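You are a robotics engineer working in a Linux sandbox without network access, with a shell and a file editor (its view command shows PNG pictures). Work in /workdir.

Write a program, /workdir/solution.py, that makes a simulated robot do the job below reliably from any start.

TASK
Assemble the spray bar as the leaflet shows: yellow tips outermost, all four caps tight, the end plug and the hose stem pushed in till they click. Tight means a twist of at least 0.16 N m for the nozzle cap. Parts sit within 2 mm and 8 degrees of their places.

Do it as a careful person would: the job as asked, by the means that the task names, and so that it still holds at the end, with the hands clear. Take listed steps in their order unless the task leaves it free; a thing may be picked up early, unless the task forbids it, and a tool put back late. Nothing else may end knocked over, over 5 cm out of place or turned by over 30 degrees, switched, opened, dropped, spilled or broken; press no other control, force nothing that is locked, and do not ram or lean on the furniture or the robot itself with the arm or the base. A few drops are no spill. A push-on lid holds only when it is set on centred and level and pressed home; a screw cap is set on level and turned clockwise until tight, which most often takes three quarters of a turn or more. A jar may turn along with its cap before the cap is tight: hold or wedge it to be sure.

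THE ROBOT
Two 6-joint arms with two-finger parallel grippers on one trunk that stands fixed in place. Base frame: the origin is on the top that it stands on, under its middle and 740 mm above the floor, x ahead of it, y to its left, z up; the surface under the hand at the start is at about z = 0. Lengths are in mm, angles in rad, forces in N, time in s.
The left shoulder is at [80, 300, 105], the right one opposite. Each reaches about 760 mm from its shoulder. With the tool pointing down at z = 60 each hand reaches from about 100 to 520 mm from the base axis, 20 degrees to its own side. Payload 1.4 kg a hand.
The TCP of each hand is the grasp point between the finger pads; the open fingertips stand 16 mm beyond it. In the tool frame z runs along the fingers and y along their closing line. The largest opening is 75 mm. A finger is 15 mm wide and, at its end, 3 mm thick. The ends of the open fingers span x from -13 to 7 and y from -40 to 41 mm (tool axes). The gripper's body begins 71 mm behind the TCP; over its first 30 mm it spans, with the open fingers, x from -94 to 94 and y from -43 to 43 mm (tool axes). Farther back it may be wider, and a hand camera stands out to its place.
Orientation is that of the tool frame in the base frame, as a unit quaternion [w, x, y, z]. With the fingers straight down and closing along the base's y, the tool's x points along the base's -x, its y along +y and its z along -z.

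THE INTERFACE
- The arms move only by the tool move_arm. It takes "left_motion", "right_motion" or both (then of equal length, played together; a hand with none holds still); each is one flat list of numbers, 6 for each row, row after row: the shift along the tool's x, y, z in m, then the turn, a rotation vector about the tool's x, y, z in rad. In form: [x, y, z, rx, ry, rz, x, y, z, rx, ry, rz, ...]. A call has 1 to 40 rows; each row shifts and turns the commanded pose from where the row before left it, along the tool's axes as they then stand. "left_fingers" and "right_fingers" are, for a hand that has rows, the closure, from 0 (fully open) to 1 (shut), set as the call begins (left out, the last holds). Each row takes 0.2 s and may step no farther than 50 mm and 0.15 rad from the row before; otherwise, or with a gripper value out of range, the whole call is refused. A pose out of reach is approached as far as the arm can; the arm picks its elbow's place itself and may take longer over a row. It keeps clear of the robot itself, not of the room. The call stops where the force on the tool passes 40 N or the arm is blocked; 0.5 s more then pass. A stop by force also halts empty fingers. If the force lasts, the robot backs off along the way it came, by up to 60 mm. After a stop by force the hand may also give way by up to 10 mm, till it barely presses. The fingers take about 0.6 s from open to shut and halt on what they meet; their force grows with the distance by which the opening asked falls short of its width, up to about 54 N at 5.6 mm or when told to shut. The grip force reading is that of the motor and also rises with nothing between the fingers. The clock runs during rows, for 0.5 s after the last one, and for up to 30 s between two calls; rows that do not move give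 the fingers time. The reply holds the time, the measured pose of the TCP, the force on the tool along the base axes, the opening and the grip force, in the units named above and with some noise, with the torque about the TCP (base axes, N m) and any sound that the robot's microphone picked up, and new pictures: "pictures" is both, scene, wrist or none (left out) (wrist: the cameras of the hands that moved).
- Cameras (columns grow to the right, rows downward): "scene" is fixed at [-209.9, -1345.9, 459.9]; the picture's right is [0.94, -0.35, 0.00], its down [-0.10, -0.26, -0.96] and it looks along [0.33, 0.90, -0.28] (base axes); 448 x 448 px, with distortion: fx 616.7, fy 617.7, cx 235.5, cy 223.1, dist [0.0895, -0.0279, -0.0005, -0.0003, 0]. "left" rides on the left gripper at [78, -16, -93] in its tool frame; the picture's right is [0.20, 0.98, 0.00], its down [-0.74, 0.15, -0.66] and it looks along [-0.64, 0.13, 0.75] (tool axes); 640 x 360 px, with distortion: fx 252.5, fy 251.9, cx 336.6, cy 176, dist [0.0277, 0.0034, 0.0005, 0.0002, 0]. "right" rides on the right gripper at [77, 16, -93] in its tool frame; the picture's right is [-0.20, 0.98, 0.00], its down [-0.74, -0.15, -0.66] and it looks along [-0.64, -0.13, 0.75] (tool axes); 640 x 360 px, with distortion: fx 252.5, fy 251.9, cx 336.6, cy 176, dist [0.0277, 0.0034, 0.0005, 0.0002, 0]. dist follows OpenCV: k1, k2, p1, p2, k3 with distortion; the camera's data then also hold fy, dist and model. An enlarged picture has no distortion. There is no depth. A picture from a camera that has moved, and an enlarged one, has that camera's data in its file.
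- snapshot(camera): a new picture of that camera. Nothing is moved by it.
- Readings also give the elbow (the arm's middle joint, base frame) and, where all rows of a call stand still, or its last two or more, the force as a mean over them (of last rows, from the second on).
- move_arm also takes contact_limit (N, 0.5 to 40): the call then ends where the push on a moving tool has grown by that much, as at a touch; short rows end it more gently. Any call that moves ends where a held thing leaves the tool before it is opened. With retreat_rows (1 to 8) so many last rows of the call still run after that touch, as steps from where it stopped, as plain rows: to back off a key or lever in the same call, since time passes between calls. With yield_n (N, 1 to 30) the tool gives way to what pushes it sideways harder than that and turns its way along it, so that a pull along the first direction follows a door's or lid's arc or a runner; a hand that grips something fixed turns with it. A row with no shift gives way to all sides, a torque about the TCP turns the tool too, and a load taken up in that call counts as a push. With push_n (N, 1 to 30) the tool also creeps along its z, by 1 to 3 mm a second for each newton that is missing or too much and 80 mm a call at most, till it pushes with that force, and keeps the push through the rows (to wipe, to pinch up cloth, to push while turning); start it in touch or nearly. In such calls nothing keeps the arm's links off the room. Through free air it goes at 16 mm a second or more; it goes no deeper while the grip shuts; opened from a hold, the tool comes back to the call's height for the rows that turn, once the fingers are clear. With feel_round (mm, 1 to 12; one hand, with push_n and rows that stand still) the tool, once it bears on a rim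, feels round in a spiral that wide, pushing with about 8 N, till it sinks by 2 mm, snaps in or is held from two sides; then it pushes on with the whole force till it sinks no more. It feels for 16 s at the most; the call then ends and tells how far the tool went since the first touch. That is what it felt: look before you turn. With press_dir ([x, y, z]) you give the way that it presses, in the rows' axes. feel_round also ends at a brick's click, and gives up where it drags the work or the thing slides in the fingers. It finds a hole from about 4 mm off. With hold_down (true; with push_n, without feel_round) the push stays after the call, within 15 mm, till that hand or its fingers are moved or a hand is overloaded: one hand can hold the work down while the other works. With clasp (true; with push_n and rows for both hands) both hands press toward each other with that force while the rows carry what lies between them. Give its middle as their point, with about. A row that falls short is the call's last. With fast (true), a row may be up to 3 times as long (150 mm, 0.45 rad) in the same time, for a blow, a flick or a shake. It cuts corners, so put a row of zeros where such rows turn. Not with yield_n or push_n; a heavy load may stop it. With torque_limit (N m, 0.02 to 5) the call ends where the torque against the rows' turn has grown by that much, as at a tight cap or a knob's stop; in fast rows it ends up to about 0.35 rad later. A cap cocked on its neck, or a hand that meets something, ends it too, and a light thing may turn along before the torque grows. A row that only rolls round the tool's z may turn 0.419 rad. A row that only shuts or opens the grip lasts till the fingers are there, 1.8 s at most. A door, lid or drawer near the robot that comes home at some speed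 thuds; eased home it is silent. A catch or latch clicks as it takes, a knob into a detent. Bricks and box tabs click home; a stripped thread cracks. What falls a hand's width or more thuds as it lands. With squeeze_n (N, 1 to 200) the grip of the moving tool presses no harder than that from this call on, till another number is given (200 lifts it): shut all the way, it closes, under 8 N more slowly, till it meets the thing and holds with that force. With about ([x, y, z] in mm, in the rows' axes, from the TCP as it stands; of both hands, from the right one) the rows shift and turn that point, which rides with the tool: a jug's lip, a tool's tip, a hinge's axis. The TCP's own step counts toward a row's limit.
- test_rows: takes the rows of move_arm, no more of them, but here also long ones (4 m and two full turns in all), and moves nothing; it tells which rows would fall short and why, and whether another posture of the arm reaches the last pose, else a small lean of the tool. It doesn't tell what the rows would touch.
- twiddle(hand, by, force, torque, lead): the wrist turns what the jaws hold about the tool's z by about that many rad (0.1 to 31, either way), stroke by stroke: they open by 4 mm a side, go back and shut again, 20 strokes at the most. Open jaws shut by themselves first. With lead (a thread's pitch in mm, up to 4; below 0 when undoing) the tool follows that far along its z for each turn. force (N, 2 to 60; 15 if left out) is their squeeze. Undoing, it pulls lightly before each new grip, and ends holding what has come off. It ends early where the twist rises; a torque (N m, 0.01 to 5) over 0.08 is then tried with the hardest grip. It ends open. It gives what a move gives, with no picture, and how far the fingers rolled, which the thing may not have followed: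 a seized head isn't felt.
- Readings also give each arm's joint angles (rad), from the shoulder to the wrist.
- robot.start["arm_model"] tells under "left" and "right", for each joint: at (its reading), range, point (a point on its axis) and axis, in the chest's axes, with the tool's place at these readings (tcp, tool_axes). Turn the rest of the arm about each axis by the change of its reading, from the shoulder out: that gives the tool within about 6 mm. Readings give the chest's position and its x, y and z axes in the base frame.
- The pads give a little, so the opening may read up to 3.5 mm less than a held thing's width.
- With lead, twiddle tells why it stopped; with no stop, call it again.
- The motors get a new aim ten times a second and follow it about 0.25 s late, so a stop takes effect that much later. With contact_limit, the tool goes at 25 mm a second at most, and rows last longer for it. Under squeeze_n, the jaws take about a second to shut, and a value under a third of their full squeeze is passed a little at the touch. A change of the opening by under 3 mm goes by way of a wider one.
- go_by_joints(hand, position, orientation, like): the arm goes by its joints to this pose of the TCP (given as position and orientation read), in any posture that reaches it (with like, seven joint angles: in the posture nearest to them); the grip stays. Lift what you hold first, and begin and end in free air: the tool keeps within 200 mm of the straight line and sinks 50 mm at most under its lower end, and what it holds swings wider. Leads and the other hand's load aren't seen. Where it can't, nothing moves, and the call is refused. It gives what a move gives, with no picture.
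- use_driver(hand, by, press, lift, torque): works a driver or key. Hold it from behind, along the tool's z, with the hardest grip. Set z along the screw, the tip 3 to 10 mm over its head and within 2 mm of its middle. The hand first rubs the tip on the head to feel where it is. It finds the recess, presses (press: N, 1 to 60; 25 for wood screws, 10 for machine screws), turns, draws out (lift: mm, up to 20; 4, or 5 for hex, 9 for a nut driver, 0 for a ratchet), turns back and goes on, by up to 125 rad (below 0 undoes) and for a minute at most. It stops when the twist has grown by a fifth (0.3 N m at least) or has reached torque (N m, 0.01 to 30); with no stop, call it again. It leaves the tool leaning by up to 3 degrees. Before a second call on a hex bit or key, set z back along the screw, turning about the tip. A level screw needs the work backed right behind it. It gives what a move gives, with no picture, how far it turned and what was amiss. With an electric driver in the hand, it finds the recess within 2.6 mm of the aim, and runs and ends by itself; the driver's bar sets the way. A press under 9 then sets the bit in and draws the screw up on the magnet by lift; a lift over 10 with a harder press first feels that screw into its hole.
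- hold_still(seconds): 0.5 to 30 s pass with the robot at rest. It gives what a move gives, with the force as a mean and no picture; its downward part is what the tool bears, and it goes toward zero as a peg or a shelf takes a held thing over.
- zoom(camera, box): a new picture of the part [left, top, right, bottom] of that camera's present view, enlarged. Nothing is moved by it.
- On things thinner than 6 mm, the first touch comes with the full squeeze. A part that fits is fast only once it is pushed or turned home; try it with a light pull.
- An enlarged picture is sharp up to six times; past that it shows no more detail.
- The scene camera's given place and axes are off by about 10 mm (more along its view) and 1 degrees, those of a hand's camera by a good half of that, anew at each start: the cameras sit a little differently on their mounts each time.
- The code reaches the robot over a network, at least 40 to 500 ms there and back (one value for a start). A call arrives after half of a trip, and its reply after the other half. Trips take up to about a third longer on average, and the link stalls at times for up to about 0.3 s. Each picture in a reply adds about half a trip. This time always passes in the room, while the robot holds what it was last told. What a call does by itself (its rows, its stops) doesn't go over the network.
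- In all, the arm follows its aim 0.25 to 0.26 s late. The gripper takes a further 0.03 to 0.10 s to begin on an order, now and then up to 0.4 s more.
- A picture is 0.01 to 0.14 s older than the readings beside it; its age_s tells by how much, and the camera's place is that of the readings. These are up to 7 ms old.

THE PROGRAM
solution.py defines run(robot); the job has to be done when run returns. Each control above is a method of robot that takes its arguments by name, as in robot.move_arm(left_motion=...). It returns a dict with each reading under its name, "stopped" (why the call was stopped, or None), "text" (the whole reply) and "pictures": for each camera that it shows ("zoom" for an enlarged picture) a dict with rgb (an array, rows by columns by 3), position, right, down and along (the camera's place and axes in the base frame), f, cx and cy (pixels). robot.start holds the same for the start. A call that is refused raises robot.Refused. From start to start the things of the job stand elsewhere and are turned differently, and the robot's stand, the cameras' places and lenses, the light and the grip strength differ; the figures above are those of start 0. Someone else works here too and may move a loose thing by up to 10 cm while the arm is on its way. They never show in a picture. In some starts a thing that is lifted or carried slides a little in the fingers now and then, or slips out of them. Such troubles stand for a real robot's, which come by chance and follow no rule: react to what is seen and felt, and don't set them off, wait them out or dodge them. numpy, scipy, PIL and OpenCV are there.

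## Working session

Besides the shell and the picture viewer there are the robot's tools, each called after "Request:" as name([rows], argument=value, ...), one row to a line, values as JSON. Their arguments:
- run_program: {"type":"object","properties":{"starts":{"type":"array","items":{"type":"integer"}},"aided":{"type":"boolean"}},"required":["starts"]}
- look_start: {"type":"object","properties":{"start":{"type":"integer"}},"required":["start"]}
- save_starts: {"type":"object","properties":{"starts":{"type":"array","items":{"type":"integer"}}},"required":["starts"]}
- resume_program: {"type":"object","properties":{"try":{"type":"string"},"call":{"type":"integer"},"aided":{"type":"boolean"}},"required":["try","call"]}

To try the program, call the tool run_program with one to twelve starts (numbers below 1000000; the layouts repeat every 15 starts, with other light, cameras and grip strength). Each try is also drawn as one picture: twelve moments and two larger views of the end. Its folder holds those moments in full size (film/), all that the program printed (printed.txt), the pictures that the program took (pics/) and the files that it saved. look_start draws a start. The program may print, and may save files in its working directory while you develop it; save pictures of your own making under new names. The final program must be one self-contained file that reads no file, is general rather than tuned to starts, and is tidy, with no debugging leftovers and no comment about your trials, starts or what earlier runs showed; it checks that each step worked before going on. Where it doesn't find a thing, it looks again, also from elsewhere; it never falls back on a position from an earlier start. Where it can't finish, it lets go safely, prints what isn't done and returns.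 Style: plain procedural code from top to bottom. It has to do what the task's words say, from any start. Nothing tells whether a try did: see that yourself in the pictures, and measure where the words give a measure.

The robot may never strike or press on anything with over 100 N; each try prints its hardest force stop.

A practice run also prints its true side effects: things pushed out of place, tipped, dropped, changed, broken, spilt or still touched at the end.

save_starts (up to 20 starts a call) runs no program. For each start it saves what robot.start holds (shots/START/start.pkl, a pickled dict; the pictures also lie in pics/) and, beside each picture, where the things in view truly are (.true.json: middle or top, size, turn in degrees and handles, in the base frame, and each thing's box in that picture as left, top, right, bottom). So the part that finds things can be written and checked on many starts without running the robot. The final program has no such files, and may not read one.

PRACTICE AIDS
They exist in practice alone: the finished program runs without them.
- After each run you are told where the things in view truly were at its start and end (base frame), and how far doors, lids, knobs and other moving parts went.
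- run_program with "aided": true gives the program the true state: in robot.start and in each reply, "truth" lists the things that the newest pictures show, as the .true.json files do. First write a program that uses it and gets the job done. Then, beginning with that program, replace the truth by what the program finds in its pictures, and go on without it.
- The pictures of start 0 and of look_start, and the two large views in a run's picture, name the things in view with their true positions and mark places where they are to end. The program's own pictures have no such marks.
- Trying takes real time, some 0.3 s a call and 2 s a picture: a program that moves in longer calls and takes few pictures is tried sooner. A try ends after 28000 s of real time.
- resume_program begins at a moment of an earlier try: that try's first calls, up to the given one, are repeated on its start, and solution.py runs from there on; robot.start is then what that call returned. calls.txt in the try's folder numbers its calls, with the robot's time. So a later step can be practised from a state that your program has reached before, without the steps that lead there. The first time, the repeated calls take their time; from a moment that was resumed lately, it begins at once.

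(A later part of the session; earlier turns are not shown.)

Request:
run_program(starts=[225,226,227,228,229,230,231,232])

```text
start 225: the program ran to its end; ended at 1031 s after 534 calls; force stops 0; side effects: none; picture: runs/059_start225/film.png
truly, at the start (base frame, mm): tip filter middle [416.0, 106.0, 15.0], turned 86.0 degrees; spray tip middle [258.0, -244.0, 8.0], turned 47.0 degrees; tip filter middle [301.0, -49.0, 15.0], turned -117.0 degrees; spray tip middle [276.0, -568.0, 11.0], turned 135.0 degrees; tip filter middle [432.0, -108.0, 15.0], turned -137.0 degrees; spray tip middle [368.0, -427.0, 11.0], turned 80.0 degrees; spray tip middle [259.0, -181.0, 11.0], turned 159.0 degrees; nozzle cap middle [301.0, 205.0, 11.0], turned 19.0 degrees; nozzle cap middle [163.0, -314.0, 11.0], turned 174.0 degrees; nozzle cap middle [180.0, -172.0, 11.0], turned 14.0 degrees; end plug middle [263.0, 126.0, 10.0], turned -76.0 degrees; hose stem middle [364.0, -552.0, 10.0], turned 170.0 degrees; spray bar leaflet middle [603.0, -139.0, 133.0], turned -86.0 degrees
truly, at the end (base frame, mm): spray tip middle [340.0, -327.0, 89.0], turned -148.0 degrees; tip filter middle [340.0, -249.0, 69.0], turned 169.0 degrees; spray tip middle [340.0, -249.0, 89.0], turned -136.0 degrees; tip filter middle [340.0, -327.0, 69.0], turned -95.0 degrees; spray tip middle [339.0, -171.0, 89.0], turned -175.0 degrees; tip filter middle [340.0, -171.0, 69.0], turned 66.0 degrees; spray tip middle [340.0, -93.0, 89.0], turned -14.0 degrees; nozzle cap middle [340.0, -93.0, 79.0], turned 166.0 degrees; nozzle cap middle [340.0, -249.0, 79.0], turned -168.0 degrees; nozzle cap middle [340.0, -171.0, 79.0], turned 29.0 degrees; nozzle cap middle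 [340.0, -327.0, 79.0], turned -2.0 degrees; end plug middle [340.0, -40.0, 40.0], turned 179.0 degrees; hose stem middle [340.0, -389.0, 40.0], turned 0.0 degrees; blue ring nut middle [320.0, -890.0, 9.0], turned -90.0 degrees; clear strainer dome middle [230.0, -910.0, 29.0], turned -90.0 degrees; clogged screen middle [410.0, -890.0, 25.0], turned -90.0 degrees
The spray bar is assembled.

start 226: the program ran to its end; ended at 1144 s after 558 calls; force stops 0; side effects: none; picture: runs/059_start226/film.png
truly, at the start (base frame, mm): tip filter middle [73.0, 42.0, 15.0], turned 158.0 degrees; spray tip middle [197.0, -638.0, 11.0], turned 121.0 degrees; tip filter middle [148.0, -98.0, 15.0], turned 42.0 degrees; tip filter middle [167.0, -220.0, 15.0], turned 161.0 degrees; spray tip middle [435.0, -458.0, 11.0], turned -99.0 degrees; tip filter middle [137.0, 26.0, 15.0], turned 61.0 degrees; nozzle cap middle [264.0, -109.0, 11.0], turned 123.0 degrees; nozzle cap middle [420.0, -145.0, 11.0], turned -117.0 degrees; nozzle cap middle [433.0, -379.0, 11.0], turned -11.0 degrees; nozzle cap middle [396.0, -509.0, 11.0], turned 155.0 degrees; end plug middle [334.0, -21.0, 10.0], turned -111.0 degrees; hose stem middle [309.0, -577.0, 10.0], turned 139.0 degrees; spray bar leaflet middle [582.0, -248.0, 133.0], turned -88.0 degrees
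truly, at the end (base frame, mm): spray tip middle [340.0, -377.0, 89.0], turned 121.0 degrees; spray tip middle [340.0, -221.0, 89.0], turned 172.0 degrees; tip filter middle [340.0, -377.0, 69.0], turned 92.0 degrees; spray tip middle [340.0, -299.0, 89.0], turned -173.0 degrees; spray tip middle [340.0, -143.0, 89.0], turned 156.0 degrees; nozzle cap middle [340.0, -143.0, 79.0], turned -179.0 degrees; nozzle cap middle [340.0, -221.0, 79.0], turned -165.0 degrees; nozzle cap middle [340.0, -299.0, 79.0], turned 15.0 degrees; nozzle cap middle [340.0, -377.0, 79.0], turned 142.0 degrees; end plug middle [340.0, -90.0, 40.0], turned 180.0 degrees; hose stem middle [340.0, -439.0, 40.0], turned 178.0 degrees; spray bar leaflet middle [582.0, -248.0, 133.0], turned -88.0 degrees
The spray bar is assembled.

start 227: the program ran to its end; ended at 970 s after 471 calls; force stops 0; side effects: none; picture: runs/059_start227/film.png
truly, at the start (base frame, mm): tip filter middle [286.0, 68.0, 15.0], turned 149.0 degrees; spray tip middle [338.0, -462.0, 11.0], turned 30.0 degrees; tip filter middle [167.0, -126.0, 15.0], turned 161.0 degrees; spray tip middle [151.0, -210.0, 11.0], turned -129.0 degrees; tip filter middle [368.0, 144.0, 15.0], turned -34.0 degrees; spray tip middle [138.0, -254.0, 11.0], turned -58.0 degrees; tip filter middle [270.0, -250.0, 15.0], turned -134.0 degrees; spray tip middle [280.0, -86.0, 11.0], turned -69.0 degrees; nozzle cap middle [275.0, -142.0, 11.0], turned 82.0 degrees; nozzle cap middle [101.0, -502.0, 11.0], turned -12.0 degrees; nozzle cap middle [269.0, -342.0, 11.0], turned 139.0 degrees; end plug middle [403.0, 8.0, 10.0], turned -105.0 degrees; hose stem middle [332.0, -389.0, 10.0], turned 118.0 degrees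; spray bar leaflet middle [566.0, -284.0, 133.0], turned -86.0 degrees
truly, at the end (base frame, mm): tip filter middle [340.0, -121.0, 69.0], turned 179.0 degrees; tip filter middle [340.0, -199.0, 69.0], turned 13.0 degrees; tip filter middle [340.0, -43.0, 69.0], turned -50.0 degrees; spray tip middle [340.0, -43.0, 89.0], turned 111.0 degrees; nozzle cap middle [340.0, -121.0, 79.0], turned -119.0 degrees; nozzle cap middle [340.0, -43.0, 79.0], turned 0.0 degrees; end plug middle [340.0, 10.0, 40.0], turned 180.0 degrees; hose stem middle [340.0, -339.0, 40.0], turned 0.0 degrees; blue ring nut middle [320.0, -840.0, 9.0], turned -90.0 degrees; clear strainer dome middle [230.0, -860.0, 29.0], turned -90.0 degrees; clogged screen middle [410.0, -840.0, 25.0], turned -90.0 degrees; spray bar leaflet middle [566.0, -284.0, 133.0], turned -86.0 degrees
The spray bar is assembled.

start 228: the program ran to its end; ended at 1078 s after 516 calls; force stops 0; side effects: none; picture: runs/059_start228/film.png
truly, at the start (base frame, mm): tip filter middle [307.0, 187.0, 15.0], turned -111.0 degrees; spray tip middle [155.0, 0.0, 11.0], turned 143.0 degrees; tip filter middle [366.0, 112.0, 15.0], turned -59.0 degrees; tip filter middle [434.0, -47.0, 15.0], turned -170.0 degrees; spray tip middle [417.0, -137.0, 11.0], turned -57.0 degrees; tip filter middle [7.0, 184.0, 15.0], turned 146.0 degrees; spray tip middle [150.0, -393.0, 11.0], turned 140.0 degrees; nozzle cap middle [399.0, 166.0, 11.0], turned 71.0 degrees; nozzle cap middle [149.0, 138.0, 11.0], turned 148.0 degrees; nozzle cap middle [423.0, -244.0, 11.0], turned -74.0 degrees; nozzle cap middle [282.0, -52.0, 11.0], turned -47.0 degrees; end plug middle [305.0, 105.0, 10.0], turned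 -119.0 degrees; hose stem middle [323.0, -269.0, 10.0], turned 178.0 degrees; spray bar leaflet middle [589.0, -100.0, 133.0], turned -90.0 degrees
truly, at the end (base frame, mm): spray tip middle [341.0, 57.0, 89.0], turned -66.0 degrees; tip filter middle [340.0, -99.0, 69.0], turned 14.0 degrees; spray tip middle [339.0, -99.0, 89.0], turned 132.0 degrees; spray tip middle [340.0, -21.0, 89.0], turned -147.0 degrees; tip filter middle [340.0, -21.0, 69.0], turned 175.0 degrees; spray tip middle [340.0, -177.0, 89.0], turned -69.0 degrees; nozzle cap middle [340.0, 57.0, 79.0], turned 135.0 degrees; nozzle cap middle [340.0, -21.0, 79.0], turned 62.0 degrees; nozzle cap middle [340.0, -177.0, 79.0], turned 44.0 degrees; nozzle cap middle [340.0, -99.0, 79.0], turned 94.0 degrees; end plug middle [340.0, 110.0, 40.0], turned 179.0 degrees; hose stem middle [340.0, -239.0, 40.0], turned 0.0 degrees; clear strainer dome middle [230.0, -760.0, 29.0], turned -90.0 degrees; blue ring nut middle [320.0, -740.0, 9.0], turned -90.0 degrees; clogged screen middle [410.0, -740.0, 25.0], turned -90.0 degrees
The spray bar is assembled.

start 229: the program ran to its end; ended at 1154 s after 548 calls; force stops 0; side effects: none; picture: runs/059_start229/film.png
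truly, at the start (base frame, mm): tip filter middle [31.0, 142.0, 15.0], turned 98.0 degrees; spray tip middle [305.0, -327.0, 11.0], turned -24.0 degrees; tip filter middle [182.0, 211.0, 15.0], turned -135.0 degrees; spray tip middle [377.0, -441.0, 11.0], turned -117.0 degrees; tip filter middle [457.0, -209.0, 15.0], turned 18.0 degrees; spray tip middle [449.0, -25.0, 11.0], turned -124.0 degrees; tip filter middle [81.0, -152.0, 15.0], turned 41.0 degrees; spray tip middle [404.0, -28.0, 11.0], turned -78.0 degrees; nozzle cap middle [253.0, 241.0, 11.0], turned 157.0 degrees; nozzle cap middle [103.0, -65.0, 11.0], turned -102.0 degrees; nozzle cap middle [247.0, -432.0, 11.0], turned -81.0 degrees; nozzle cap middle [383.0, -297.0, 11.0], turned -55.0 degrees; end plug middle [382.0, 258.0, 10.0], turned -97.0 degrees; hose stem middle [434.0, -331.0, 10.0], turned 142.0 degrees; spray bar leaflet middle [595.0, -92.0, 133.0], turned -87.0 degrees
truly, at the end (base frame, mm): tip filter middle [340.0, -21.0, 69.0], turned -142.0 degrees; spray tip middle [340.0, -177.0, 89.0], turned 36.0 degrees; tip filter middle [340.0, 57.0, 69.0], turned 179.0 degrees; spray tip middle [340.0, -99.0, 89.0], turned 33.0 degrees; tip filter middle [340.0, -177.0, 69.0], turned -42.0 degrees; spray tip middle [340.0, -21.0, 89.0], turned -123.0 degrees; tip filter middle [340.0, -99.0, 69.0], turned 41.0 degrees; spray tip middle [340.0, 57.0, 89.0], turned -114.0 degrees; nozzle cap middle [340.0, 57.0, 79.0], turned 53.0 degrees; nozzle cap middle [340.0, -21.0, 79.0], turned -107.0 degrees; nozzle cap middle [340.0, -177.0, 79.0], turned 41.0 degrees; nozzle cap middle [340.0, -99.0, 79.0], turned -121.0 degrees; end plug middle [340.0, 110.0, 40.0], turned 180.0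 degrees; hose stem middle [340.0, -239.0, 40.0], turned 180.0 degrees; clear strainer dome middle [230.0, -760.0, 29.0], turned -90.0 degrees; blue ring nut middle [320.0, -740.0, 9.0], turned -90.0 degrees
The spray bar is assembled.

start 230: the program ran to its end; ended at 1011 s after 471 calls; force stops 0; side effects: none; picture: runs/059_start230/film.png
truly, at the start (base frame, mm): tip filter middle [283.0, -178.0, 15.0], turned 16.0 degrees; spray tip middle [466.0, -374.0, 11.0], turned 168.0 degrees; tip filter middle [301.0, 173.0, 15.0], turned -90.0 degrees; spray tip middle [188.0, -450.0, 11.0], turned 45.0 degrees; tip filter middle [142.0, 15.0, 15.0], turned -43.0 degrees; spray tip middle [75.0, -456.0, 11.0], turned 68.0 degrees; tip filter middle [160.0, -29.0, 15.0], turned 101.0 degrees; spray tip middle [421.0, -500.0, 11.0], turned -72.0 degrees; nozzle cap middle [234.0, 248.0, 11.0], turned -126.0 degrees; nozzle cap middle [452.0, -49.0, 11.0], turned 178.0 degrees; nozzle cap middle [379.0, -430.0, 11.0], turned -93.0 degrees; nozzle cap middle [440.0, -126.0, 11.0], turned 109.0 degrees; end plug middle [464.0, 121.0, 10.0], turned -116.0 degrees; hose stem middle [290.0, -477.0, 10.0], turned 118.0 degrees; spray bar leaflet middle [606.0, -246.0, 133.0], turned -88.0 degrees
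truly, at the end (base frame, mm): tip filter middle [340.0, -277.0, 69.0], turned -122.0 degrees; spray tip middle [340.0, -43.0, 89.0], turned -160.0 degrees; tip filter middle [340.0, -43.0, 69.0], turned -105.0 degrees; spray tip middle [339.0, -121.0, 89.0], turned -180.0 degrees; tip filter middle [340.0, -121.0, 69.0], turned -132.0 degrees; spray tip middle [339.0, -199.0, 89.0], turned -127.0 degrees; tip filter middle [340.0, -199.0, 69.0], turned -51.0 degrees; spray tip middle [340.0, -277.0, 89.0], turned -74.0 degrees; nozzle cap middle [340.0, -43.0, 79.0], turned 140.0 degrees; nozzle cap middle [340.0, -121.0, 79.0], turned -119.0 degrees; nozzle cap middle [340.0, -277.0, 79.0], turned -4.0 degrees; nozzle cap middle [340.0, -199.0, 79.0], turned -140.0 degrees; end plug middle [340.0, 10.0, 40.0], turned 180.0 degrees; hose stem middle [340.0, -339.0, 40.0], turned 2.0 degrees; clear strainer dome middle [230.0, -860.0, 29.0], turned -90.0 degrees; clogged screen middle [410.0, -840.0, 25.0], turned -90.0 degrees
The spray bar is assembled.

start 231: the program ran to its end; ended at 1077 s after 632 calls; force stops 0; side effects: none; picture: runs/059_start231/film.png
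truly, at the start (base frame, mm): tip filter middle [419.0, -106.0, 15.0], turned 148.0 degrees; tip filter middle [150.0, 107.0, 15.0], turned 124.0 degrees; spray tip middle [406.0, 121.0, 11.0], turned -1.0 degrees; tip filter middle [460.0, 37.0, 15.0], turned -18.0 degrees; spray tip middle [277.0, -23.0, 11.0], turned -126.0 degrees; tip filter middle [111.0, 33.0, 15.0], turned 120.0 degrees; spray tip middle [128.0, -116.0, 11.0], turned -129.0 degrees; nozzle cap middle [418.0, 232.0, 11.0], turned -88.0 degrees; nozzle cap middle [37.0, 161.0, 11.0], turned -170.0 degrees; nozzle cap middle [271.0, -237.0, 11.0], turned -6.0 degrees; nozzle cap middle [126.0, -47.0, 11.0], turned -26.0 degrees; end plug middle [480.0, 319.0, 10.0], turned -128.0 degrees; hose stem middle [449.0, -228.0, 10.0], turned 169.0 degrees; spray bar leaflet middle [595.0, 68.0, 133.0], turned -91.0 degrees; clogged screen middle [410.0, -640.0, 25.0], turned -90.0 degrees
truly, at the end (base frame, mm): tip filter middle [340.0, -77.0, 69.0], turned -166.0 degrees; spray tip middle [340.0, -77.0, 89.0], turned -126.0 degrees; tip filter middle [340.0, 157.0, 69.0], turned -101.0 degrees; spray tip middle [340.0, 78.0, 89.0], turned 30.0 degrees; tip filter middle [340.0, 1.0, 69.0], turned -5.0 degrees; spray tip middle [340.0, 1.0, 89.0], turned -21.0 degrees; tip filter middle [340.0, 79.0, 69.0], turned 147.0 degrees; spray tip middle [340.0, 157.0, 89.0], turned -100.0 degrees; nozzle cap middle [340.0, 157.0, 79.0], turned 89.0 degrees; nozzle cap middle [340.0, 79.0, 79.0], turned -92.0 degrees; nozzle cap middle [340.0, -77.0, 79.0], turned 75.0 degrees; nozzle cap middle [340.0, 1.0, 79.0], turned -170.0 degrees; end plug middle [340.0, 210.0, 40.0], turned 179.0 degrees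; hose stem middle [340.0, -139.0, 40.0], turned 0.0 degrees; clear strainer dome middle [230.0, -660.0, 29.0], turned -90.0 degrees; blue ring nut middle [320.0, -640.0, 9.0], turned -90.0 degrees
The spray bar is assembled.

start 232: the program ran to its end; ended at 2720 s after 991 calls; force stops 0; side effects: none; picture: runs/059_start232/film.png
truly, at the start (base frame, mm): tip filter middle [463.0, -80.0, 15.0], turned -7.0 degrees; spray tip middle [430.0, -232.0, 11.0], turned 43.0 degrees; tip filter middle [274.0, -59.0, 15.0], turned -130.0 degrees; spray tip middle [248.0, 107.0, 11.0], turned 116.0 degrees; tip filter middle [127.0, -110.0, 15.0], turned -11.0 degrees; spray tip middle [293.0, -123.0, 11.0], turned -55.0 degrees; tip filter middle [122.0, 49.0, 15.0], turned -163.0 degrees; spray tip middle [61.0, -151.0, 11.0], turned 108.0 degrees; nozzle cap middle [462.0, 285.0, 11.0], turned -74.0 degrees; nozzle cap middle [163.0, -37.0, 11.0], turned 130.0 degrees; nozzle cap middle [281.0, -378.0, 11.0], turned -95.0 degrees; nozzle cap middle [510.0, -412.0, 11.0], turned 69.0 degrees; end plug middle [242.0, 258.0, 10.0], turned -88.0 degrees; hose stem middle [510.0, -279.0, 10.0], turned 162.0 degrees; spray bar leaflet middle [610.0, -17.0, 133.0], turned -92.0 degrees
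truly, at the end (base frame, mm): tip filter middle [340.0, -21.0, 69.0], turned 171.0 degrees; spray tip middle [340.0, -177.0, 89.0], turned -151.0 degrees; spray tip middle [338.0, -65.0, 61.0], turned -22.0 degrees; spray tip middle [340.0, -99.0, 89.0], turned 65.0 degrees; spray tip middle [340.0, 57.0, 89.0], turned 48.0 degrees; nozzle cap middle [340.0, 57.0, 79.0], turned -44.0 degrees; nozzle cap middle [337.0, -68.0, 62.0], turned -151.0 degrees; nozzle cap middle [340.0, -99.0, 79.0], turned 14.0 degrees; nozzle cap middle [340.0, -177.0, 79.0], turned 31.0 degrees; end plug middle [242.0, 258.0, 10.0], turned -88.0 degrees; hose stem middle [510.0, -279.0, 10.0], turned 162.0 degrees; clear strainer dome middle [230.0, -760.0, 29.0], turned -90.0 degrees; blue ring nut middle [320.0, -740.0, 9.0], turned -90.0 degrees; clogged screen middle [410.0, -740.0, 25.0], turned -90.0 degrees
Not done: no red tip at socket 3; no black cap at socket 3; no orange plug; no blue stem
```

```bash
cd /workdir && cat runs/059_start232/printed.txt | tail; ls runs/059_start232/pics | wc -l; cat dev/seq.py dev/callof.py; head -30 runs/059_start232/calls.txt | cut -c1-250
```

```text
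Not done: no red tip at socket 3; no black cap at socket 3; no orange plug; no blue stem
1962
import sys,glob,cv2,numpy as np
d=glob.glob('/workdir/runs/'+sys.argv[1])[0]; a,b=int(sys.argv[2]),int(sys.argv[3])
Z=sorted(glob.glob(d+'/pics/*zoom.png'),key=lambda f:int(f.split('/')[-1].split('_')[0]))[a:b]
ims=[]
for f in Z:
    im=cv2.imread(f); w=im.shape[1]; im=cv2.resize(im[:,int(w*.15):int(w*.85)],(150,120),interpolation=cv2.INTER_AREA); cv2.putText(im,f.split('/')[-1][:3],(2,12),0,0.4,(255,0,255),1); ims.append(im)
while len(ims)%10: ims.append(np.zeros((120,150,3),np.uint8))
cv2.imwrite(sys.argv[4],np.vstack([np.hstack(ims[i:i+10]) for i in range(0,len(ims),10)]))
import json,glob,sys,numpy as np
d=glob.glob('/workdir/runs/'+sys.argv[1])[0]; a,b=int(sys.argv[2]),int(sys.argv[3])
L=[l.split() for l in open(d+'/calls.txt')]
z=[l for l in L if l[-1]=='zoom']
Z=sorted(glob.glob(d+'/pics/*zoom.png'),key=lambda f:int(f.split('/')[-1][:3]))
I=[]
for l,f in zip(z,Z):
    n=int(f.split('/')[-1][:3])
    if a<=n<=b:
        j=json.load(open(f[:-4]+'.json')); print(l,n,np.round(j['position']),np.round(j['along'],2)); I.append(int(l[0]))
print([' '.join(l) for l in L[I[0]-1:I[-1]]])
1 1.6 s move_arm
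2 7.9 s move_arm
3 11.2 s move_arm
4 13.5 s move_arm
5 16.2 s move_arm
6 20.1 s move_arm
7 23.3 s move_arm
8 26.2 s move_arm
9 28.5 s move_arm
10 32.4 s move_arm
11 38.4 s move_arm
12 41.7 s move_arm
13 44.0 s move_arm
14 46.7 s move_arm
15 50.6 s move_arm
16 53.8 s move_arm
17 56.7 s move_arm
18 59.0 s move_arm
19 62.9 s move_arm
20 67.6 s move_arm
21 69.2 s test_rows
22 69.4 s test_rows
23 69.7 s test_rows
24 70.0 s test_rows
25 70.3 s test_rows
26 70.5 s test_rows
27 70.7 s test_rows
28 71.0 s test_rows
29 71.2 s test_rows
30 71.4 s test_rows
```

View /workdir/runs/059_start232/film.png

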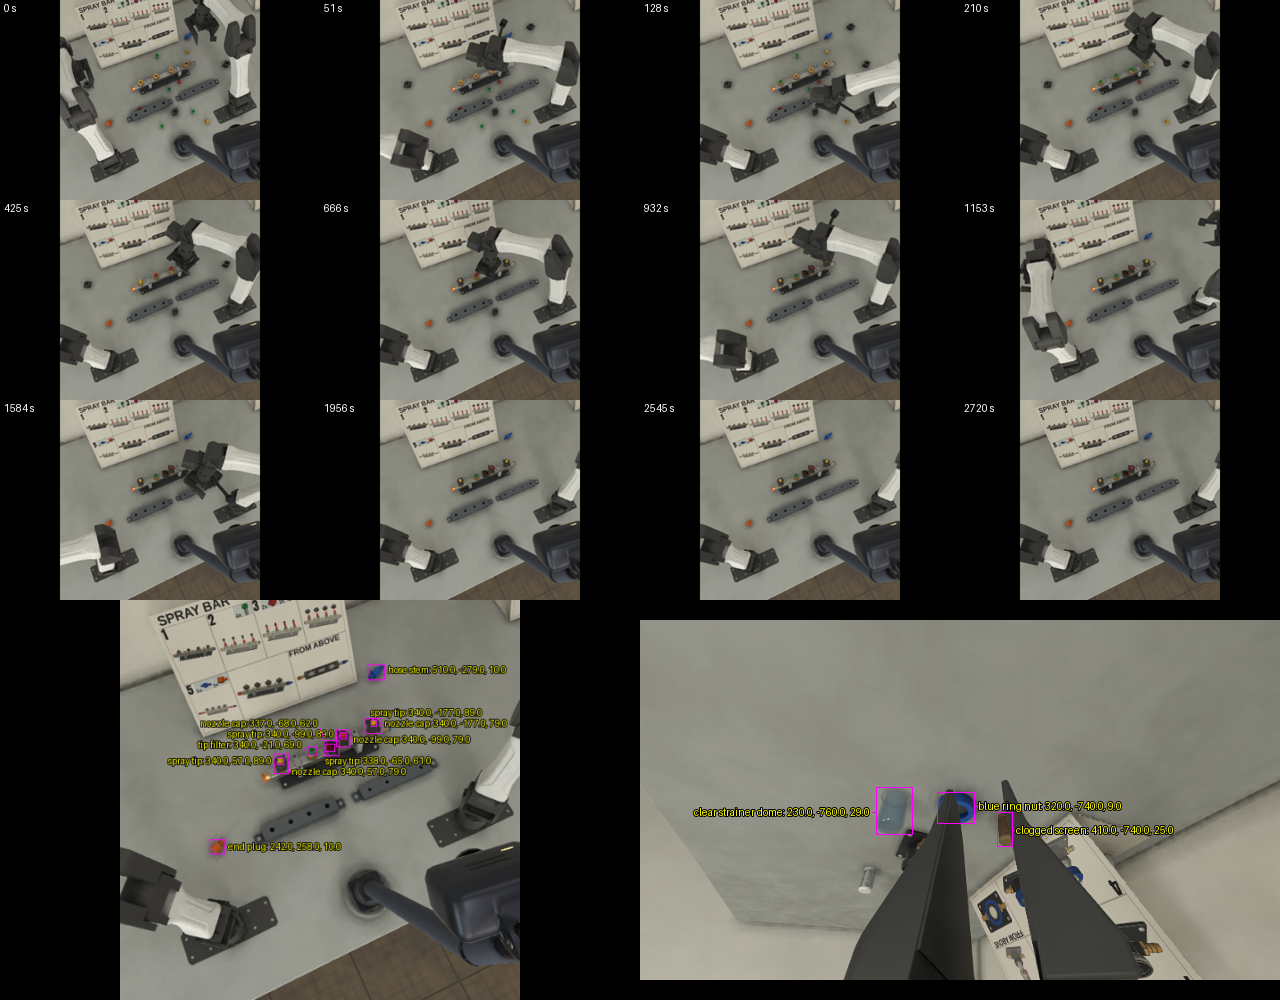

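```bash
cd /workdir && cat src/80_fitting.py
```

```text
# ---------------------------------------------------------------- fitting a part to the bar

PORT_DEPTH = 12.1           # how deep a plug or stem sits once it has clicked
CAP_TWIST = 0.4             # N m; well above the 0.16 that counts as tight
LEAST_TURN = 3.3 * np.pi    # a cap takes two turns; one that resists much earlier is not down
WIDE = 58.                  # an opening that clears the wings of a cap
LIGHT_PUSH = 2.5            # N; a latch gives at the least pull, so this push stays on till the fingers are open
STIFFNESS = np.array([80., 80., 80., 10., 10., 10.])    # of the joints, N m per rad
TOO_NEAR = {'blue': 2., 'orange': 0.6}    # from the front only part of a port's ring shows, and it looks nearer


def goal_for(job, kind, place):
    """The seat of a part; mouth is how far out of it the socket or port ends, match how well it has been seen."""
    origin, axes = job['bar']
    mouth, entry = {'filter': (22., 22.), 'tip': (-2., 6.), 'cap': (2.5, 25.5)}.get(kind, (PORT_DEPTH, PORT_DEPTH))
    if place in PORT_PLACES:
        out = axes @ [0, np.sign(PORT_PLACES[place][1]), 0]
        position, attitude = origin + axes @ PORT_PLACES[place] - mouth * out, pointing(out)
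    else:
        out, position, attitude = UP, origin + axes @ SOCKET_PLACES[place] - mouth * UP, np.eye(3)
    return dict(kind=kind, place=place, position=position, mapped=position, axes=attitude, out=out, mouth=mouth,
                entry=entry, match=0.)


def seat_layers(goal, facing):
    """The outlines that mark a seat, in its own frame; facing is the cosine of the angle that it is seen from.

    From the side, a port's ring is partly behind its own pipe and a socket's thread looks slimmer."""
    mouth = goal['mouth']
    if goal['place'] in PORT_PLACES:
        pipe = [([(PORT_PIPE if facing < -0.04 else PORT_NOSE) + mouth * UP], 'brass', 1, 0)]
        return [([PORT + mouth * UP], goal['place'], 0, mouth + 1)] + (pipe if facing < 0.6 else [])
    crest, shaded = (11.78, -1.) if facing > 0.35 else (11.6, 0.5)
    thread = round_piece((10.9, 0), (11.42, -0.5), (crest, -1.8), (crest, -9.5))
    layers = [([thread + mouth * UP, SOCKET_NECK + mouth * UP], 'brass', mouth - 15, mouth + 1)]
    if goal['kind'] != 'filter':
        layers.append(([FILTER_RING + (mouth - 22) * UP], 'green', mouth + shaded, mouth + 9))
    if goal['kind'] == 'cap':
        colour = 'yellow' if goal['place'] in (0, 3) else 'red'
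        layers.append(([piece + (mouth + 2) * UP for piece in SHAPE['tip'][1:]], colour, mouth + 7, mouth + 24))
    return layers


def fit_seat(view, goal, position, reach, hiding):
    layers = seat_layers(goal, unit(view['place'] - position - goal['mouth'] * goal['out']) @ goal['out'])
    return fit_shape(view, layers, position, goal['axes'], 2., 0.001, reach, hiding)


def update_seat(view, goal, hiding):
    """Measure where the seat is; until it has been seen well, it is also sought round about."""
    fits = [fit_seat(view, goal, goal['position'], 4., hiding)]
    if goal['match'] < 0.8:
        for offset in itertools.product((-8, -4, 0, 4, 8), repeat=2):
            fits.append(fit_seat(view, goal, goal['position'] + view['axes'][:, :2] @ offset, 3., hiding))
    fit = max(fits, key=lambda fit: fit['match'] * fit['seen'] * (norm(fit['position'] - goal['mapped']) < 14))
    show(view, 'goal', [(seat_layers(goal, unit(view['place'] - fit['position'] - goal['mouth'] * goal['out']) @ goal['out']), fit)], hiding)  # DEV
    note('  goal', fit['position'], round(fit['match'], 2), round(fit['seen']), len(fits))  # DEV
    if fit['match'] > 0.6 and fit['seen'] > 12 and norm(fit['position'] - goal['mapped']) < 14:
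        goal.update(position=fit['position'], match=max(fit['match'], goal['match']))


def look_at_both(job, hand, goal):
    """Measure the held part and its seat in one picture; returns the camera's place and the part's pose, or None."""
    part = job['held'][hand]
    target = placed([shape[0] for shape, *_ in seat_layers(goal, 1.)], goal['position'], goal['axes'])
    view = view_past(job, hand, np.vstack(placed(SHAPE[part['kind']], *held_pose(job, hand)) + target), 6.,
                     goal['position'] + goal['entry'] * goal['out'], part)
    if not measure_held(job, view, part):
        return None
    pose = held_pose(job, hand, view['q'])
    update_seat(view, goal, placed(SHAPE[part['kind']], *pose) + own_fingers(job, view))
    return view['place'], pose


def line_up(job, hand, goal, aim):
    """Bring the held part onto the goal's axis, or aim mm off it toward the camera, just before it enters.

    Returns how far it then is from its seat, or None if that fails."""
    out, wait = goal['out'], goal['entry'] + 5
    for tries_left in range(5, -1, -1):
        seen = is_holding(job, hand) and look_at_both(job, hand, goal)
        if not seen or (not goal['match'] and tries_left < 5):
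            return None
        camera, pose = seen
        toward = unit(camera - goal['position'])
        offset = aim - TOO_NEAR.get(goal['place'], 0.) * (toward @ out > 0.45)
        target = goal['position'] + offset * unit(toward - (toward @ out) * out)
        distance = (pose[0] - target) @ out
        aside, askew = pose[0] - target - distance * out, np.cross(pose[1][:, 2], out)
        note('  aside', aside, 'gap', round(distance - goal['entry'], 1), 'askew', round(np.degrees(norm(askew)), 1), 'facing', round(toward @ out, 2))  # DEV
        slack = 1. if tries_left > 2 else 1.8
        if goal['match'] and norm(aside) < 0.8 * slack and norm(askew) < 0.03 * slack and distance < wait + 4 * slack:
            return distance
        position, axes = hand_pose(job, hand)
        ahead = target + (wait if goal['match'] else wait + 6) * out
        approach(job, hand, ahead + turn(askew) @ (position - pose[0]), turn(askew) @ axes, -out)
    return None


def draw_back(job, hand, start, out):
    """Draw the held part out until the hand is level with where it started."""
    for _ in range(3):
        short = (start - hand_pose(job, hand)[0]) @ out
        if short > 1 and is_holding(job, hand):
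            shift_by(job, hand, (short + 4) * out, 3.)


def set_in(job, hand, goal, distance):
    """Lower the lined-up part into its socket; if it sticks or skids aside, lift it again. Tells whether it is down."""
    start, left = hand_pose(job, hand)[0], distance
    near_enough = max(goal['entry'] - 2, 7.)    # from here on, a hand that lags behind may push again
    for _ in range(4):
        shift_by(job, hand, -(left + 2) * UP, 2.5)
        moved = hand_pose(job, hand)[0] - start
        before, left, skidded = left, distance + moved[2], norm(moved[:2]) > 8
        note('  set in', round(left, 1), moved, job['reply'][hand + '_force'])  # DEV
        if skidded or job['reply']['stopped'] or not 1.2 < left < min(near_enough, before - 0.7):
            break
    perched = goal['kind'] == 'cap' and left > 1.5 and norm(moved[:2]) > 2    # on the rim, beside the thread
    if skidded or perched or left > 3:
        draw_back(job, hand, start, UP)
        return False
    return is_holding(job, hand)


def push(job, hand, aim, start, way, force):
    """Push the held part along the line from the pose start with that force; returns the joints' new aim.

    Merely aiming farther on would bend the soft wrist and cock the part, so each joint leads by its own give."""
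    position = start[0] + way * ((hand_pose(job, hand)[0] - start[0]) @ way)
    q = joints_for(job, hand, position, start[1], -0.2)
    q = joints_now(job, hand) if q is None else q
    (points, lines, _), (tcp, axes) = joint_lines(hand, q), forward(hand, q)
    torque = np.cross(lines, tcp + axes @ job['held'][hand]['in hand'][0] - points) @ way * force / 1000
    lead = np.clip(q + torque / STIFFNESS, JOINT_LOW + 0.02, JOINT_HIGH - 0.02)
    reply = play(job, {hand: sweep(hand, aim, lead, 4)})
    note('  press', force, hand_pose(job, hand)[0] - start[0], np.degrees(turn_vector(hand_pose(job, hand)[1] @ start[1].T)), job['reply'][hand + '_force'])  # DEV
    return joints_now(job, hand) if reply['stopped'] else lead


def click_in(job, hand, goal, distance):
    """Push the lined-up plug or stem in till it clicks; if it doesn't, draw it out again. Tells whether it clicked.

    Where it jams, the hand relaxes, lets the port straighten it and pushes anew."""
    out, start, job['clicked'] = goal['out'], hand_pose(job, hand), False
    path = line_to(job, hand, start[0] - (distance - 1) * out, start[1], 2.5)
    play(job, {hand: path})
    aim, line = path[-1], start
    for force in (4, 7, 10, 13, 0, 7, 12, 0, 10, 17):
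        line = line if force else hand_pose(job, hand)
        aim = push(job, hand, aim, line, -out, force)
        if job['clicked']:
            aim = push(job, hand, aim, line, -out, LIGHT_PUSH)
        if job['clicked'] or not is_holding(job, hand):
            return job['clicked']
        if force >= 10 and distance + (hand_pose(job, hand)[0] - start[0]) @ out > 3:
            break
    play(job, {hand: sweep(hand, aim, joints_now(job, hand), 5)})
    draw_back(job, hand, start[0], out)
    return False


def insert(job, hand, goal):
    """Bring the held part into its seat, with new tries a little to either side; tell whether it is in."""
    for aim in (0., 1.3, -1.3):
        distance = line_up(job, hand, goal, aim)
        if distance is None:
            return False
        if (click_in if goal['place'] in PORT_PLACES else set_in)(job, hand, goal, distance):
            return True
    return False


def seen_at_seat(job, hand, part, goal):
    """Measure where the part stays once it is let go, if need be from elsewhere; tell whether it was seen."""
    found = refit(job, hand, part, 0.5 + 2.5 * np.abs(goal['out']))
    if not found:
        note_miss(job, hand, middle_of(part))
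        start, elsewhere = hand_pose(job, hand), viewpoint(job, part)
        if elsewhere and travel(job, elsewhere[0], *elsewhere[1], -UP, 50.):
            found = refit(job, elsewhere[0], part)
            travel(job, hand, *start, -UP, HOLD[part['kind']][1] + 12)
    note('  seated', found, part['position'] - goal['position'], truth_near(job, middle_of(part)))  # DEV
    return found


def is_gone(job, part):
    """Whether a part that was fitted fails to show at its seat from two sides."""
    for _ in range(2):
        found = viewpoint(job, part)
        if not found or not travel(job, found[0], *found[1], -UP, 50.) or refit(job, found[0], part):
            return False
        note_miss(job, found[0], middle_of(part))
    return True


def check_socket(job, place):
    """See whether the cap and the tip fitted at a socket are still there; one that is gone is sought anew."""
    for kind in ('cap', 'tip'):
        for part in [part for part in job['parts'] if (part['kind'], part['place']) == (kind, place)]:
            misses = list(job['misses'])
            note('CHECK', kind, place)  # DEV
            if not is_gone(job, part):
                return
            note('GONE', kind, place)  # DEV
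            job.update(parts=[other for other in job['parts'] if other is not part], misses=misses, lost=True)


def take_back(job, hand, part, goal):
    """Grip the part that was just let go and draw it out of its seat again; tell whether it is in the hand."""
    position, axes = holding_at(part['in hand'], part['position'], part['axes'])
    approach(job, hand, position + RISE * UP, axes, -UP)
    shift_by(job, hand, position - hand_pose(job, hand)[0], 3.)
    if close_on(job, hand, part, 30):
        shift_by(job, hand, (goal['entry'] + 10) * goal['out'], 3.)
    return is_holding(job, hand)


# ---------------------------------------------------------------- screwing a cap down

def outward(hand, point):
    """The heading from an arm's foot to a point: the middle of the range that the hand can turn through there."""
    return np.arctan2(*(point - arm_foot(hand))[1::-1])


def heading_of(hand, point, axes):
    """The heading of a tool, counted from outward."""
    return wrap(np.arctan2(-axes[0, 1], axes[1, 1]) - outward(hand, point))


def turn_round(job, hand, cap, pose, heading, opening, **options):
    """Turn the hand, which is to have this pose, about the cap's axis to a heading or as far as there is room."""
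    centre, solids, balls = cap['position'], room(job, cap), hand_balls(hand, opening)
    angle = heading - heading_of(hand, centre, pose[1])
    path = [joints_now(job, hand)]
    for a in np.linspace(0, angle, int(abs(angle) / 0.12) + 2)[1:]:
        q = joints_for(job, hand, centre + rot_z(a) @ (pose[0] - centre), rot_z(a) @ pose[1], 0.05)
        if q is None or arm_clearance(job, solids, hand, q, balls) < -2:
            break
        path += sweep(hand, path[-1], q)[1:]
    return play(job, {hand: path}, **options) if len(path) > 1 else job['reply']


def stroke(job, hand, cap):
    """Turn the held cap clockwise as far as the wrist goes, and open; tell whether the cap resisted."""
    position, axes = hand_pose(job, hand)
    first, resisted = heading_of(hand, cap['position'], axes), False
    if first > 0.1 - HALF:
        reply = turn_round(job, hand, cap, (position - UP, axes), -HALF, HOLD['cap'][1], torque_limit=CAP_TWIST)
        resisted = 'torque' in (reply['stopped'] or '')
    turned = first - heading_of(hand, cap['position'], hand_pose(job, hand)[1])
    cap.update(axes=rot_z(-turned) @ cap['axes'], turned=cap['turned'] + turned)
    note('  stroke', round(np.degrees(turned)), resisted, job['reply'][hand + '_moment'], job['reply'][hand + '_force'], job['reply'][hand + '_width'], job['reply']['stopped'])  # DEV
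    set_fingers(job, hand, WIDE)
    job['held'][hand] = None
    return resisted


def round_cap(cap, hand, heading):
    """The pose of the tool round a cap on its socket."""
    return tool_on(dict(cap, axes=np.eye(3)), outward(hand, cap['position']) + heading, USUAL_LEAN)


def swing_to(job, hand, cap, heading):
    """Turn the open hand round the cap to a heading."""
    now = heading_of(hand, cap['position'], hand_pose(job, hand)[1])
    turn_round(job, hand, cap, round_cap(cap, hand, now), heading, WIDE)


def grip_again(job, hand, cap):
    """Swing back and grip the cap between its wings; tell whether it is held."""
    wings = np.arctan2(cap['axes'][1, 0], cap['axes'][0, 0]) - outward(hand, cap['position'])
    heading = wrap(wings - 0.3, np.pi) + 0.3
    swing_to(job, hand, cap, heading)
    for tries_left in range(2, -1, -1):
        refit(job, hand, cap)
        wings = np.arctan2(cap['axes'][1, 0], cap['axes'][0, 0]) - outward(hand, cap['position'])
        position, axes = round_cap(cap, hand, heading + wrap(wings - heading, np.pi) / 2)
        miss = position - hand_pose(job, hand)[0]
        note('  regrip', cap['position'], miss, round(np.degrees(wrap(wings - heading, np.pi))))  # DEV
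        if not tries_left or norm(miss) < 2.5:
            break
        play(job, {hand: line_to(job, hand, position, axes, 3.)})
    return close_on(job, hand, cap, 200)


def reach_round(job, hand, cap):
    """Bring an open hand round the cap on its socket; tell whether it got there."""
    position, axes = round_cap(cap, hand, 0.)
    if not travel(job, hand, position + 32 * UP, axes, -UP, WIDE):
        return False
    refit(job, hand, cap)
    play(job, {hand: line_to(job, hand, *round_cap(cap, hand, 0.), 4.)})
    return True


def tighten(job, hand, cap):
    """Turn the cap stroke by stroke until it is down and resists, then leave it; tell whether it does."""
    tight = False
    for _ in range(9):
        if not grip_again(job, hand, cap):
            set_fingers(job, hand, WIDE)
            job['held'][hand] = None
            break
        tight = stroke(job, hand, cap) and cap['turned'] > LEAST_TURN
        if tight:
            break
    swing_to(job, hand, cap, 0.)
    shift_by(job, hand, 38 * UP)
    refit(job, hand, cap)
    note('  cap done', tight, round(np.degrees(cap['turned'])), cap['position'], truth_near(job, middle_of(cap)))  # DEV
    return tight


def screw_down(job, hand, cap):
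    """Screw down the cap that was just set on, best with the nearer hand held upright; tell whether it is tight."""
    nearer, cap['turned'] = 'left' if cap['position'][1] > 0 else 'right', 0.
    stroke(job, hand, cap)
    if hand == nearer and abs(hand_pose(job, hand)[1][2, 2]) > 0.93:
        if tighten(job, hand, cap):
            return True
    else:
        shift_by(job, hand, 38 * UP)
    return any(reach_round(job, other, cap) and tighten(job, other, cap) for other in (nearer, OTHER[nearer]))
```

```bash
cd /workdir && cat src/90_main.py
```

```text
# ---------------------------------------------------------------- the job
# The leaflet's steps in their order: the colour of the parts and the places that take them.

STEPS = (('green', (0, 1, 2, 3)), ('yellow', (0, 3)), ('red', (1, 2)), ('black', (0, 1, 2, 3)),
         ('orange', ('orange',)), ('blue', ('blue',)))


def open_places(job, colour, places):
    filled = [part['place'] for part in job['parts'] if part['colour'] == colour]
    return [place for place in places if place not in filled]


def loose_parts(job, colour):
    return [part for part in job['parts'] if part['colour'] == colour and part['place'] is None]


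def lose_track(job):
    """Empty the hands and take them away, so that the loose parts are searched for anew."""
    note('LOST', job['reply']['stopped'])  # DEV
    for hand in SIDE:
        if job['held'][hand]:
            let_go(job, hand)
        park(job, hand)
    job['lost'] = True


def look_closer(job, part):
    """Go and see how a part lies."""
    found = viewpoint(job, part)
    if found is None:
        job['misses'].append((middle_of(part), np.eye(3)))
        return lose_track(job)
    hand, pose = found
    if travel(job, hand, *pose, -UP, 50.) and not examine(job, hand, part):
        note_miss(job, hand, middle_of(part))
        lose_track(job)


def nudge(job, part):
    """Push a part out of a tight spot, after which it is sought anew; tell whether there was a way to push it."""
    plan, thought = plan_nudge(job, part, 1.) or plan_nudge(job, part, -2.), part['position']
    note('NUDGE', middle_of(part), plan and (plan[0], plan[1][:, 2], plan[2], plan[3] - plan[2]), truth_near(job, middle_of(part)))  # DEV
    if plan is None:
        return False
    hand, axes, start, end = plan
    if not travel(job, hand, start - 45 * axes[:, 2], axes, axes[:, 2], NEARLY_SHUT, 45.):
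        return False
    refit(job, hand, part)
    note('  shift', part['position'] - thought)  # DEV
    for stop in (start, end, start):
        if play(job, {hand: line_to(job, hand, stop + part['position'] - thought, axes, 3.)})['stopped']:
            break
        note('  at', hand_pose(job, hand)[0] - stop - part['position'] + thought, job['reply'][hand + '_force'])  # DEV
        show(view_past(job, hand, body_of(part), 30., middle_of(part), part), 'nudge', None)  # DEV
    shift_by(job, hand, -45 * axes[:, 2])
    lose_track(job)
    return True


def fetch(job, part, plan):
    """Pick the part up as planned, if it still lies as was thought; tell whether it is in the hand."""
    hand, thought = plan['hand'], dict(part)
    position, axes = tool_on(part, plan['spin'], plan['lean'])
    if not travel(job, hand, position + 40 * UP, axes, -UP, opening_for(part, plan['spin'], plan['lean']), 42.):
        return False
    if not examine(job, hand, part):
        note_miss(job, hand, middle_of(part))
        lose_track(job)
        return False
    if part['kind'] == 'cap' and part['axes'][:, 0] @ thought['axes'][:, 0] < 0:
        part['axes'] = part['axes'] @ rot_z(np.pi)
    turned, shifted = norm(turn_vector(thought['axes'].T @ part['axes'])), norm(middle_of(part) - middle_of(thought))
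    if turned > 0.2 or shifted > 9 or (part['kind'] == 'cap' and not thought['known']):
        return False
    if not take(job, part, plan):
        note_miss(job, hand, middle_of(part))
        return False
    return True


def set_aside(job, hand, goal):
    """Get rid of a part that didn't get to its goal."""
    if is_holding(job, hand):
        note_miss(job, hand, goal['position'])
        shift_by(job, hand, 15 * goal['out'])
        put_aside(job, hand)
    if job['held'][hand]:
        lose_track(job)


def deliver(job, hand, part, goal):
    """Take the held part to its goal and see that it is well in place there."""
    for _ in range(3):
        if not carry(job, hand, goal) or (goal['place'] is not None and not insert(job, hand, goal)):
            break
        if goal['place'] is None:
            return lay_down(job, hand, goal)
        axes = held_pose(job, hand)[1]
        part.update(position=goal['position'], axes=turn(np.cross(axes[:, 2], goal['out'])) @ axes, place=goal['place'])
        if part['kind'] == 'cap':
            part['faulty'] = not screw_down(job, hand, part)
            if part['faulty']:
                check_socket(job, goal['place'])
            return
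        let_go(job, hand)
        seen = seen_at_seat(job, hand, part, goal)
        miss = part['position'] - goal['position']
        home = job['clicked'] if goal['place'] in PORT_PLACES else seen and miss[2] < 3.5 and norm(miss) < 7
        if home:
            return
        note('NOT SEATED')  # DEV
        part['place'] = None
        if not seen or not take_back(job, hand, part, goal):
            return lose_track(job)
    set_aside(job, hand, goal)
    if goal['place'] is not None:
        check_socket(job, goal['place'])


def urgency(job, part):
    """A part that has been examined comes first, then the outermost; one that has given trouble comes last."""
    aside = abs(part['position'][1] - job['bar'][0][1])
    return aside + 900 * part['known'] - 200 * len(misses_near(job, middle_of(part)))


def work_on(job, colour, free):
    """Make one try at fitting a part of that colour at a free place; tell whether there was a part to try with."""
    if job['lost'] or not loose_parts(job, colour):
        search(job)
    loose = loose_parts(job, colour)
    if not loose:
        return False
    part = max(loose, key=lambda part: urgency(job, part))
    goals = [goal_for(job, part['kind'], place) for place in free]
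    t = time.process_time()  # DEV
    plan = (part['known'] or is_upright(part)) and plan_for(job, part, goals)
    note('PLAN', colour, part['position'], part['axes'][:, 2], plan and (round(plan['cost'], 1), plan['hand'], round(plan['spin'], 2), round(plan['lean'], 2), plan['goal']['place'], plan['goal']['position']), round(time.process_time() - t, 1))  # DEV
    awkward = part['known'] and (not plan or plan['cost'] > 20)
    if awkward and misses_near(job, middle_of(part)) and nudge(job, part):
        return True
    if not plan:
        if part['known']:
            job['misses'].append((middle_of(part), np.eye(3)))
        look_closer(job, part)
    elif fetch(job, part, plan):
        deliver(job, plan['hand'], part, plan['goal'])
    return True


def next_step(job):
    """The colour and the open places of the first step that isn't done; None if all are, or a slack cap bars it."""
    for colour, places in STEPS:
        if colour in PORT_PLACES and any(part.get('faulty') for part in job['parts']):
            break
        if open_places(job, colour, places):
            return colour, open_places(job, colour, places)
    return None


def new_job(robot):
    """All that is known as the work goes on.

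    errors and prior are the arms' calibration and marks its landmarks; misses are places where a look or a grip
    failed, refused are postures that the robot can't take, and lost tells that the parts must be sought anew."""
    start = robot.start
    return dict(robot=robot, reply=start, rounds=0, bar=None, parts=[], marks=[], misses=[], lens={},
                lost=False, clicked=False, held={hand: None for hand in SIDE}, refused={hand: [] for hand in SIDE},
                mount={hand: relative(read_pose(start, hand), given_pose(start['pictures'][hand])) for hand in SIDE},
                errors={hand: np.zeros(len(ERROR_SD)) for hand in SIDE},
                prior={hand: (np.zeros(len(ERROR_SD)), ERROR_SD.copy()) for hand in SIDE})


def assemble(job):
    if not map_station(job):
        print("The spray bar wasn't found.")
        return
    tries_left = {colour: 5 * len(places) + 15 for colour, places in STEPS}
    step = next_step(job)
    while step and tries_left[step[0]] and work_on(job, *step):
        tries_left[step[0]] -= 1
        step = next_step(job)
    for hand in SIDE:
        park(job, hand)


def report(job):
    """Print what isn't done; the sockets are numbered from the hose stem's end."""
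    undone = [f'no {colour} {KIND[colour]}' + ('' if place in PORT_PLACES else f' at socket {place + 1}')
              for colour, places in STEPS for place in open_places(job, colour, places)]
    undone += [f"the cap at socket {part['place'] + 1} isn't tight" for part in job['parts'] if part.get('faulty')]
    print('Not done: ' + '; '.join(undone) if undone else 'The spray bar is assembled.')


def run(robot):
    job = new_job(robot)
    try:
        assemble(job)
    except robot.Refused as refusal:
        print('The robot refused a move:', refusal)
        for hand in SIDE:
            set_aside(job, hand, dict(position=hand_pose(job, hand)[0], out=UP))
    report(job)
```

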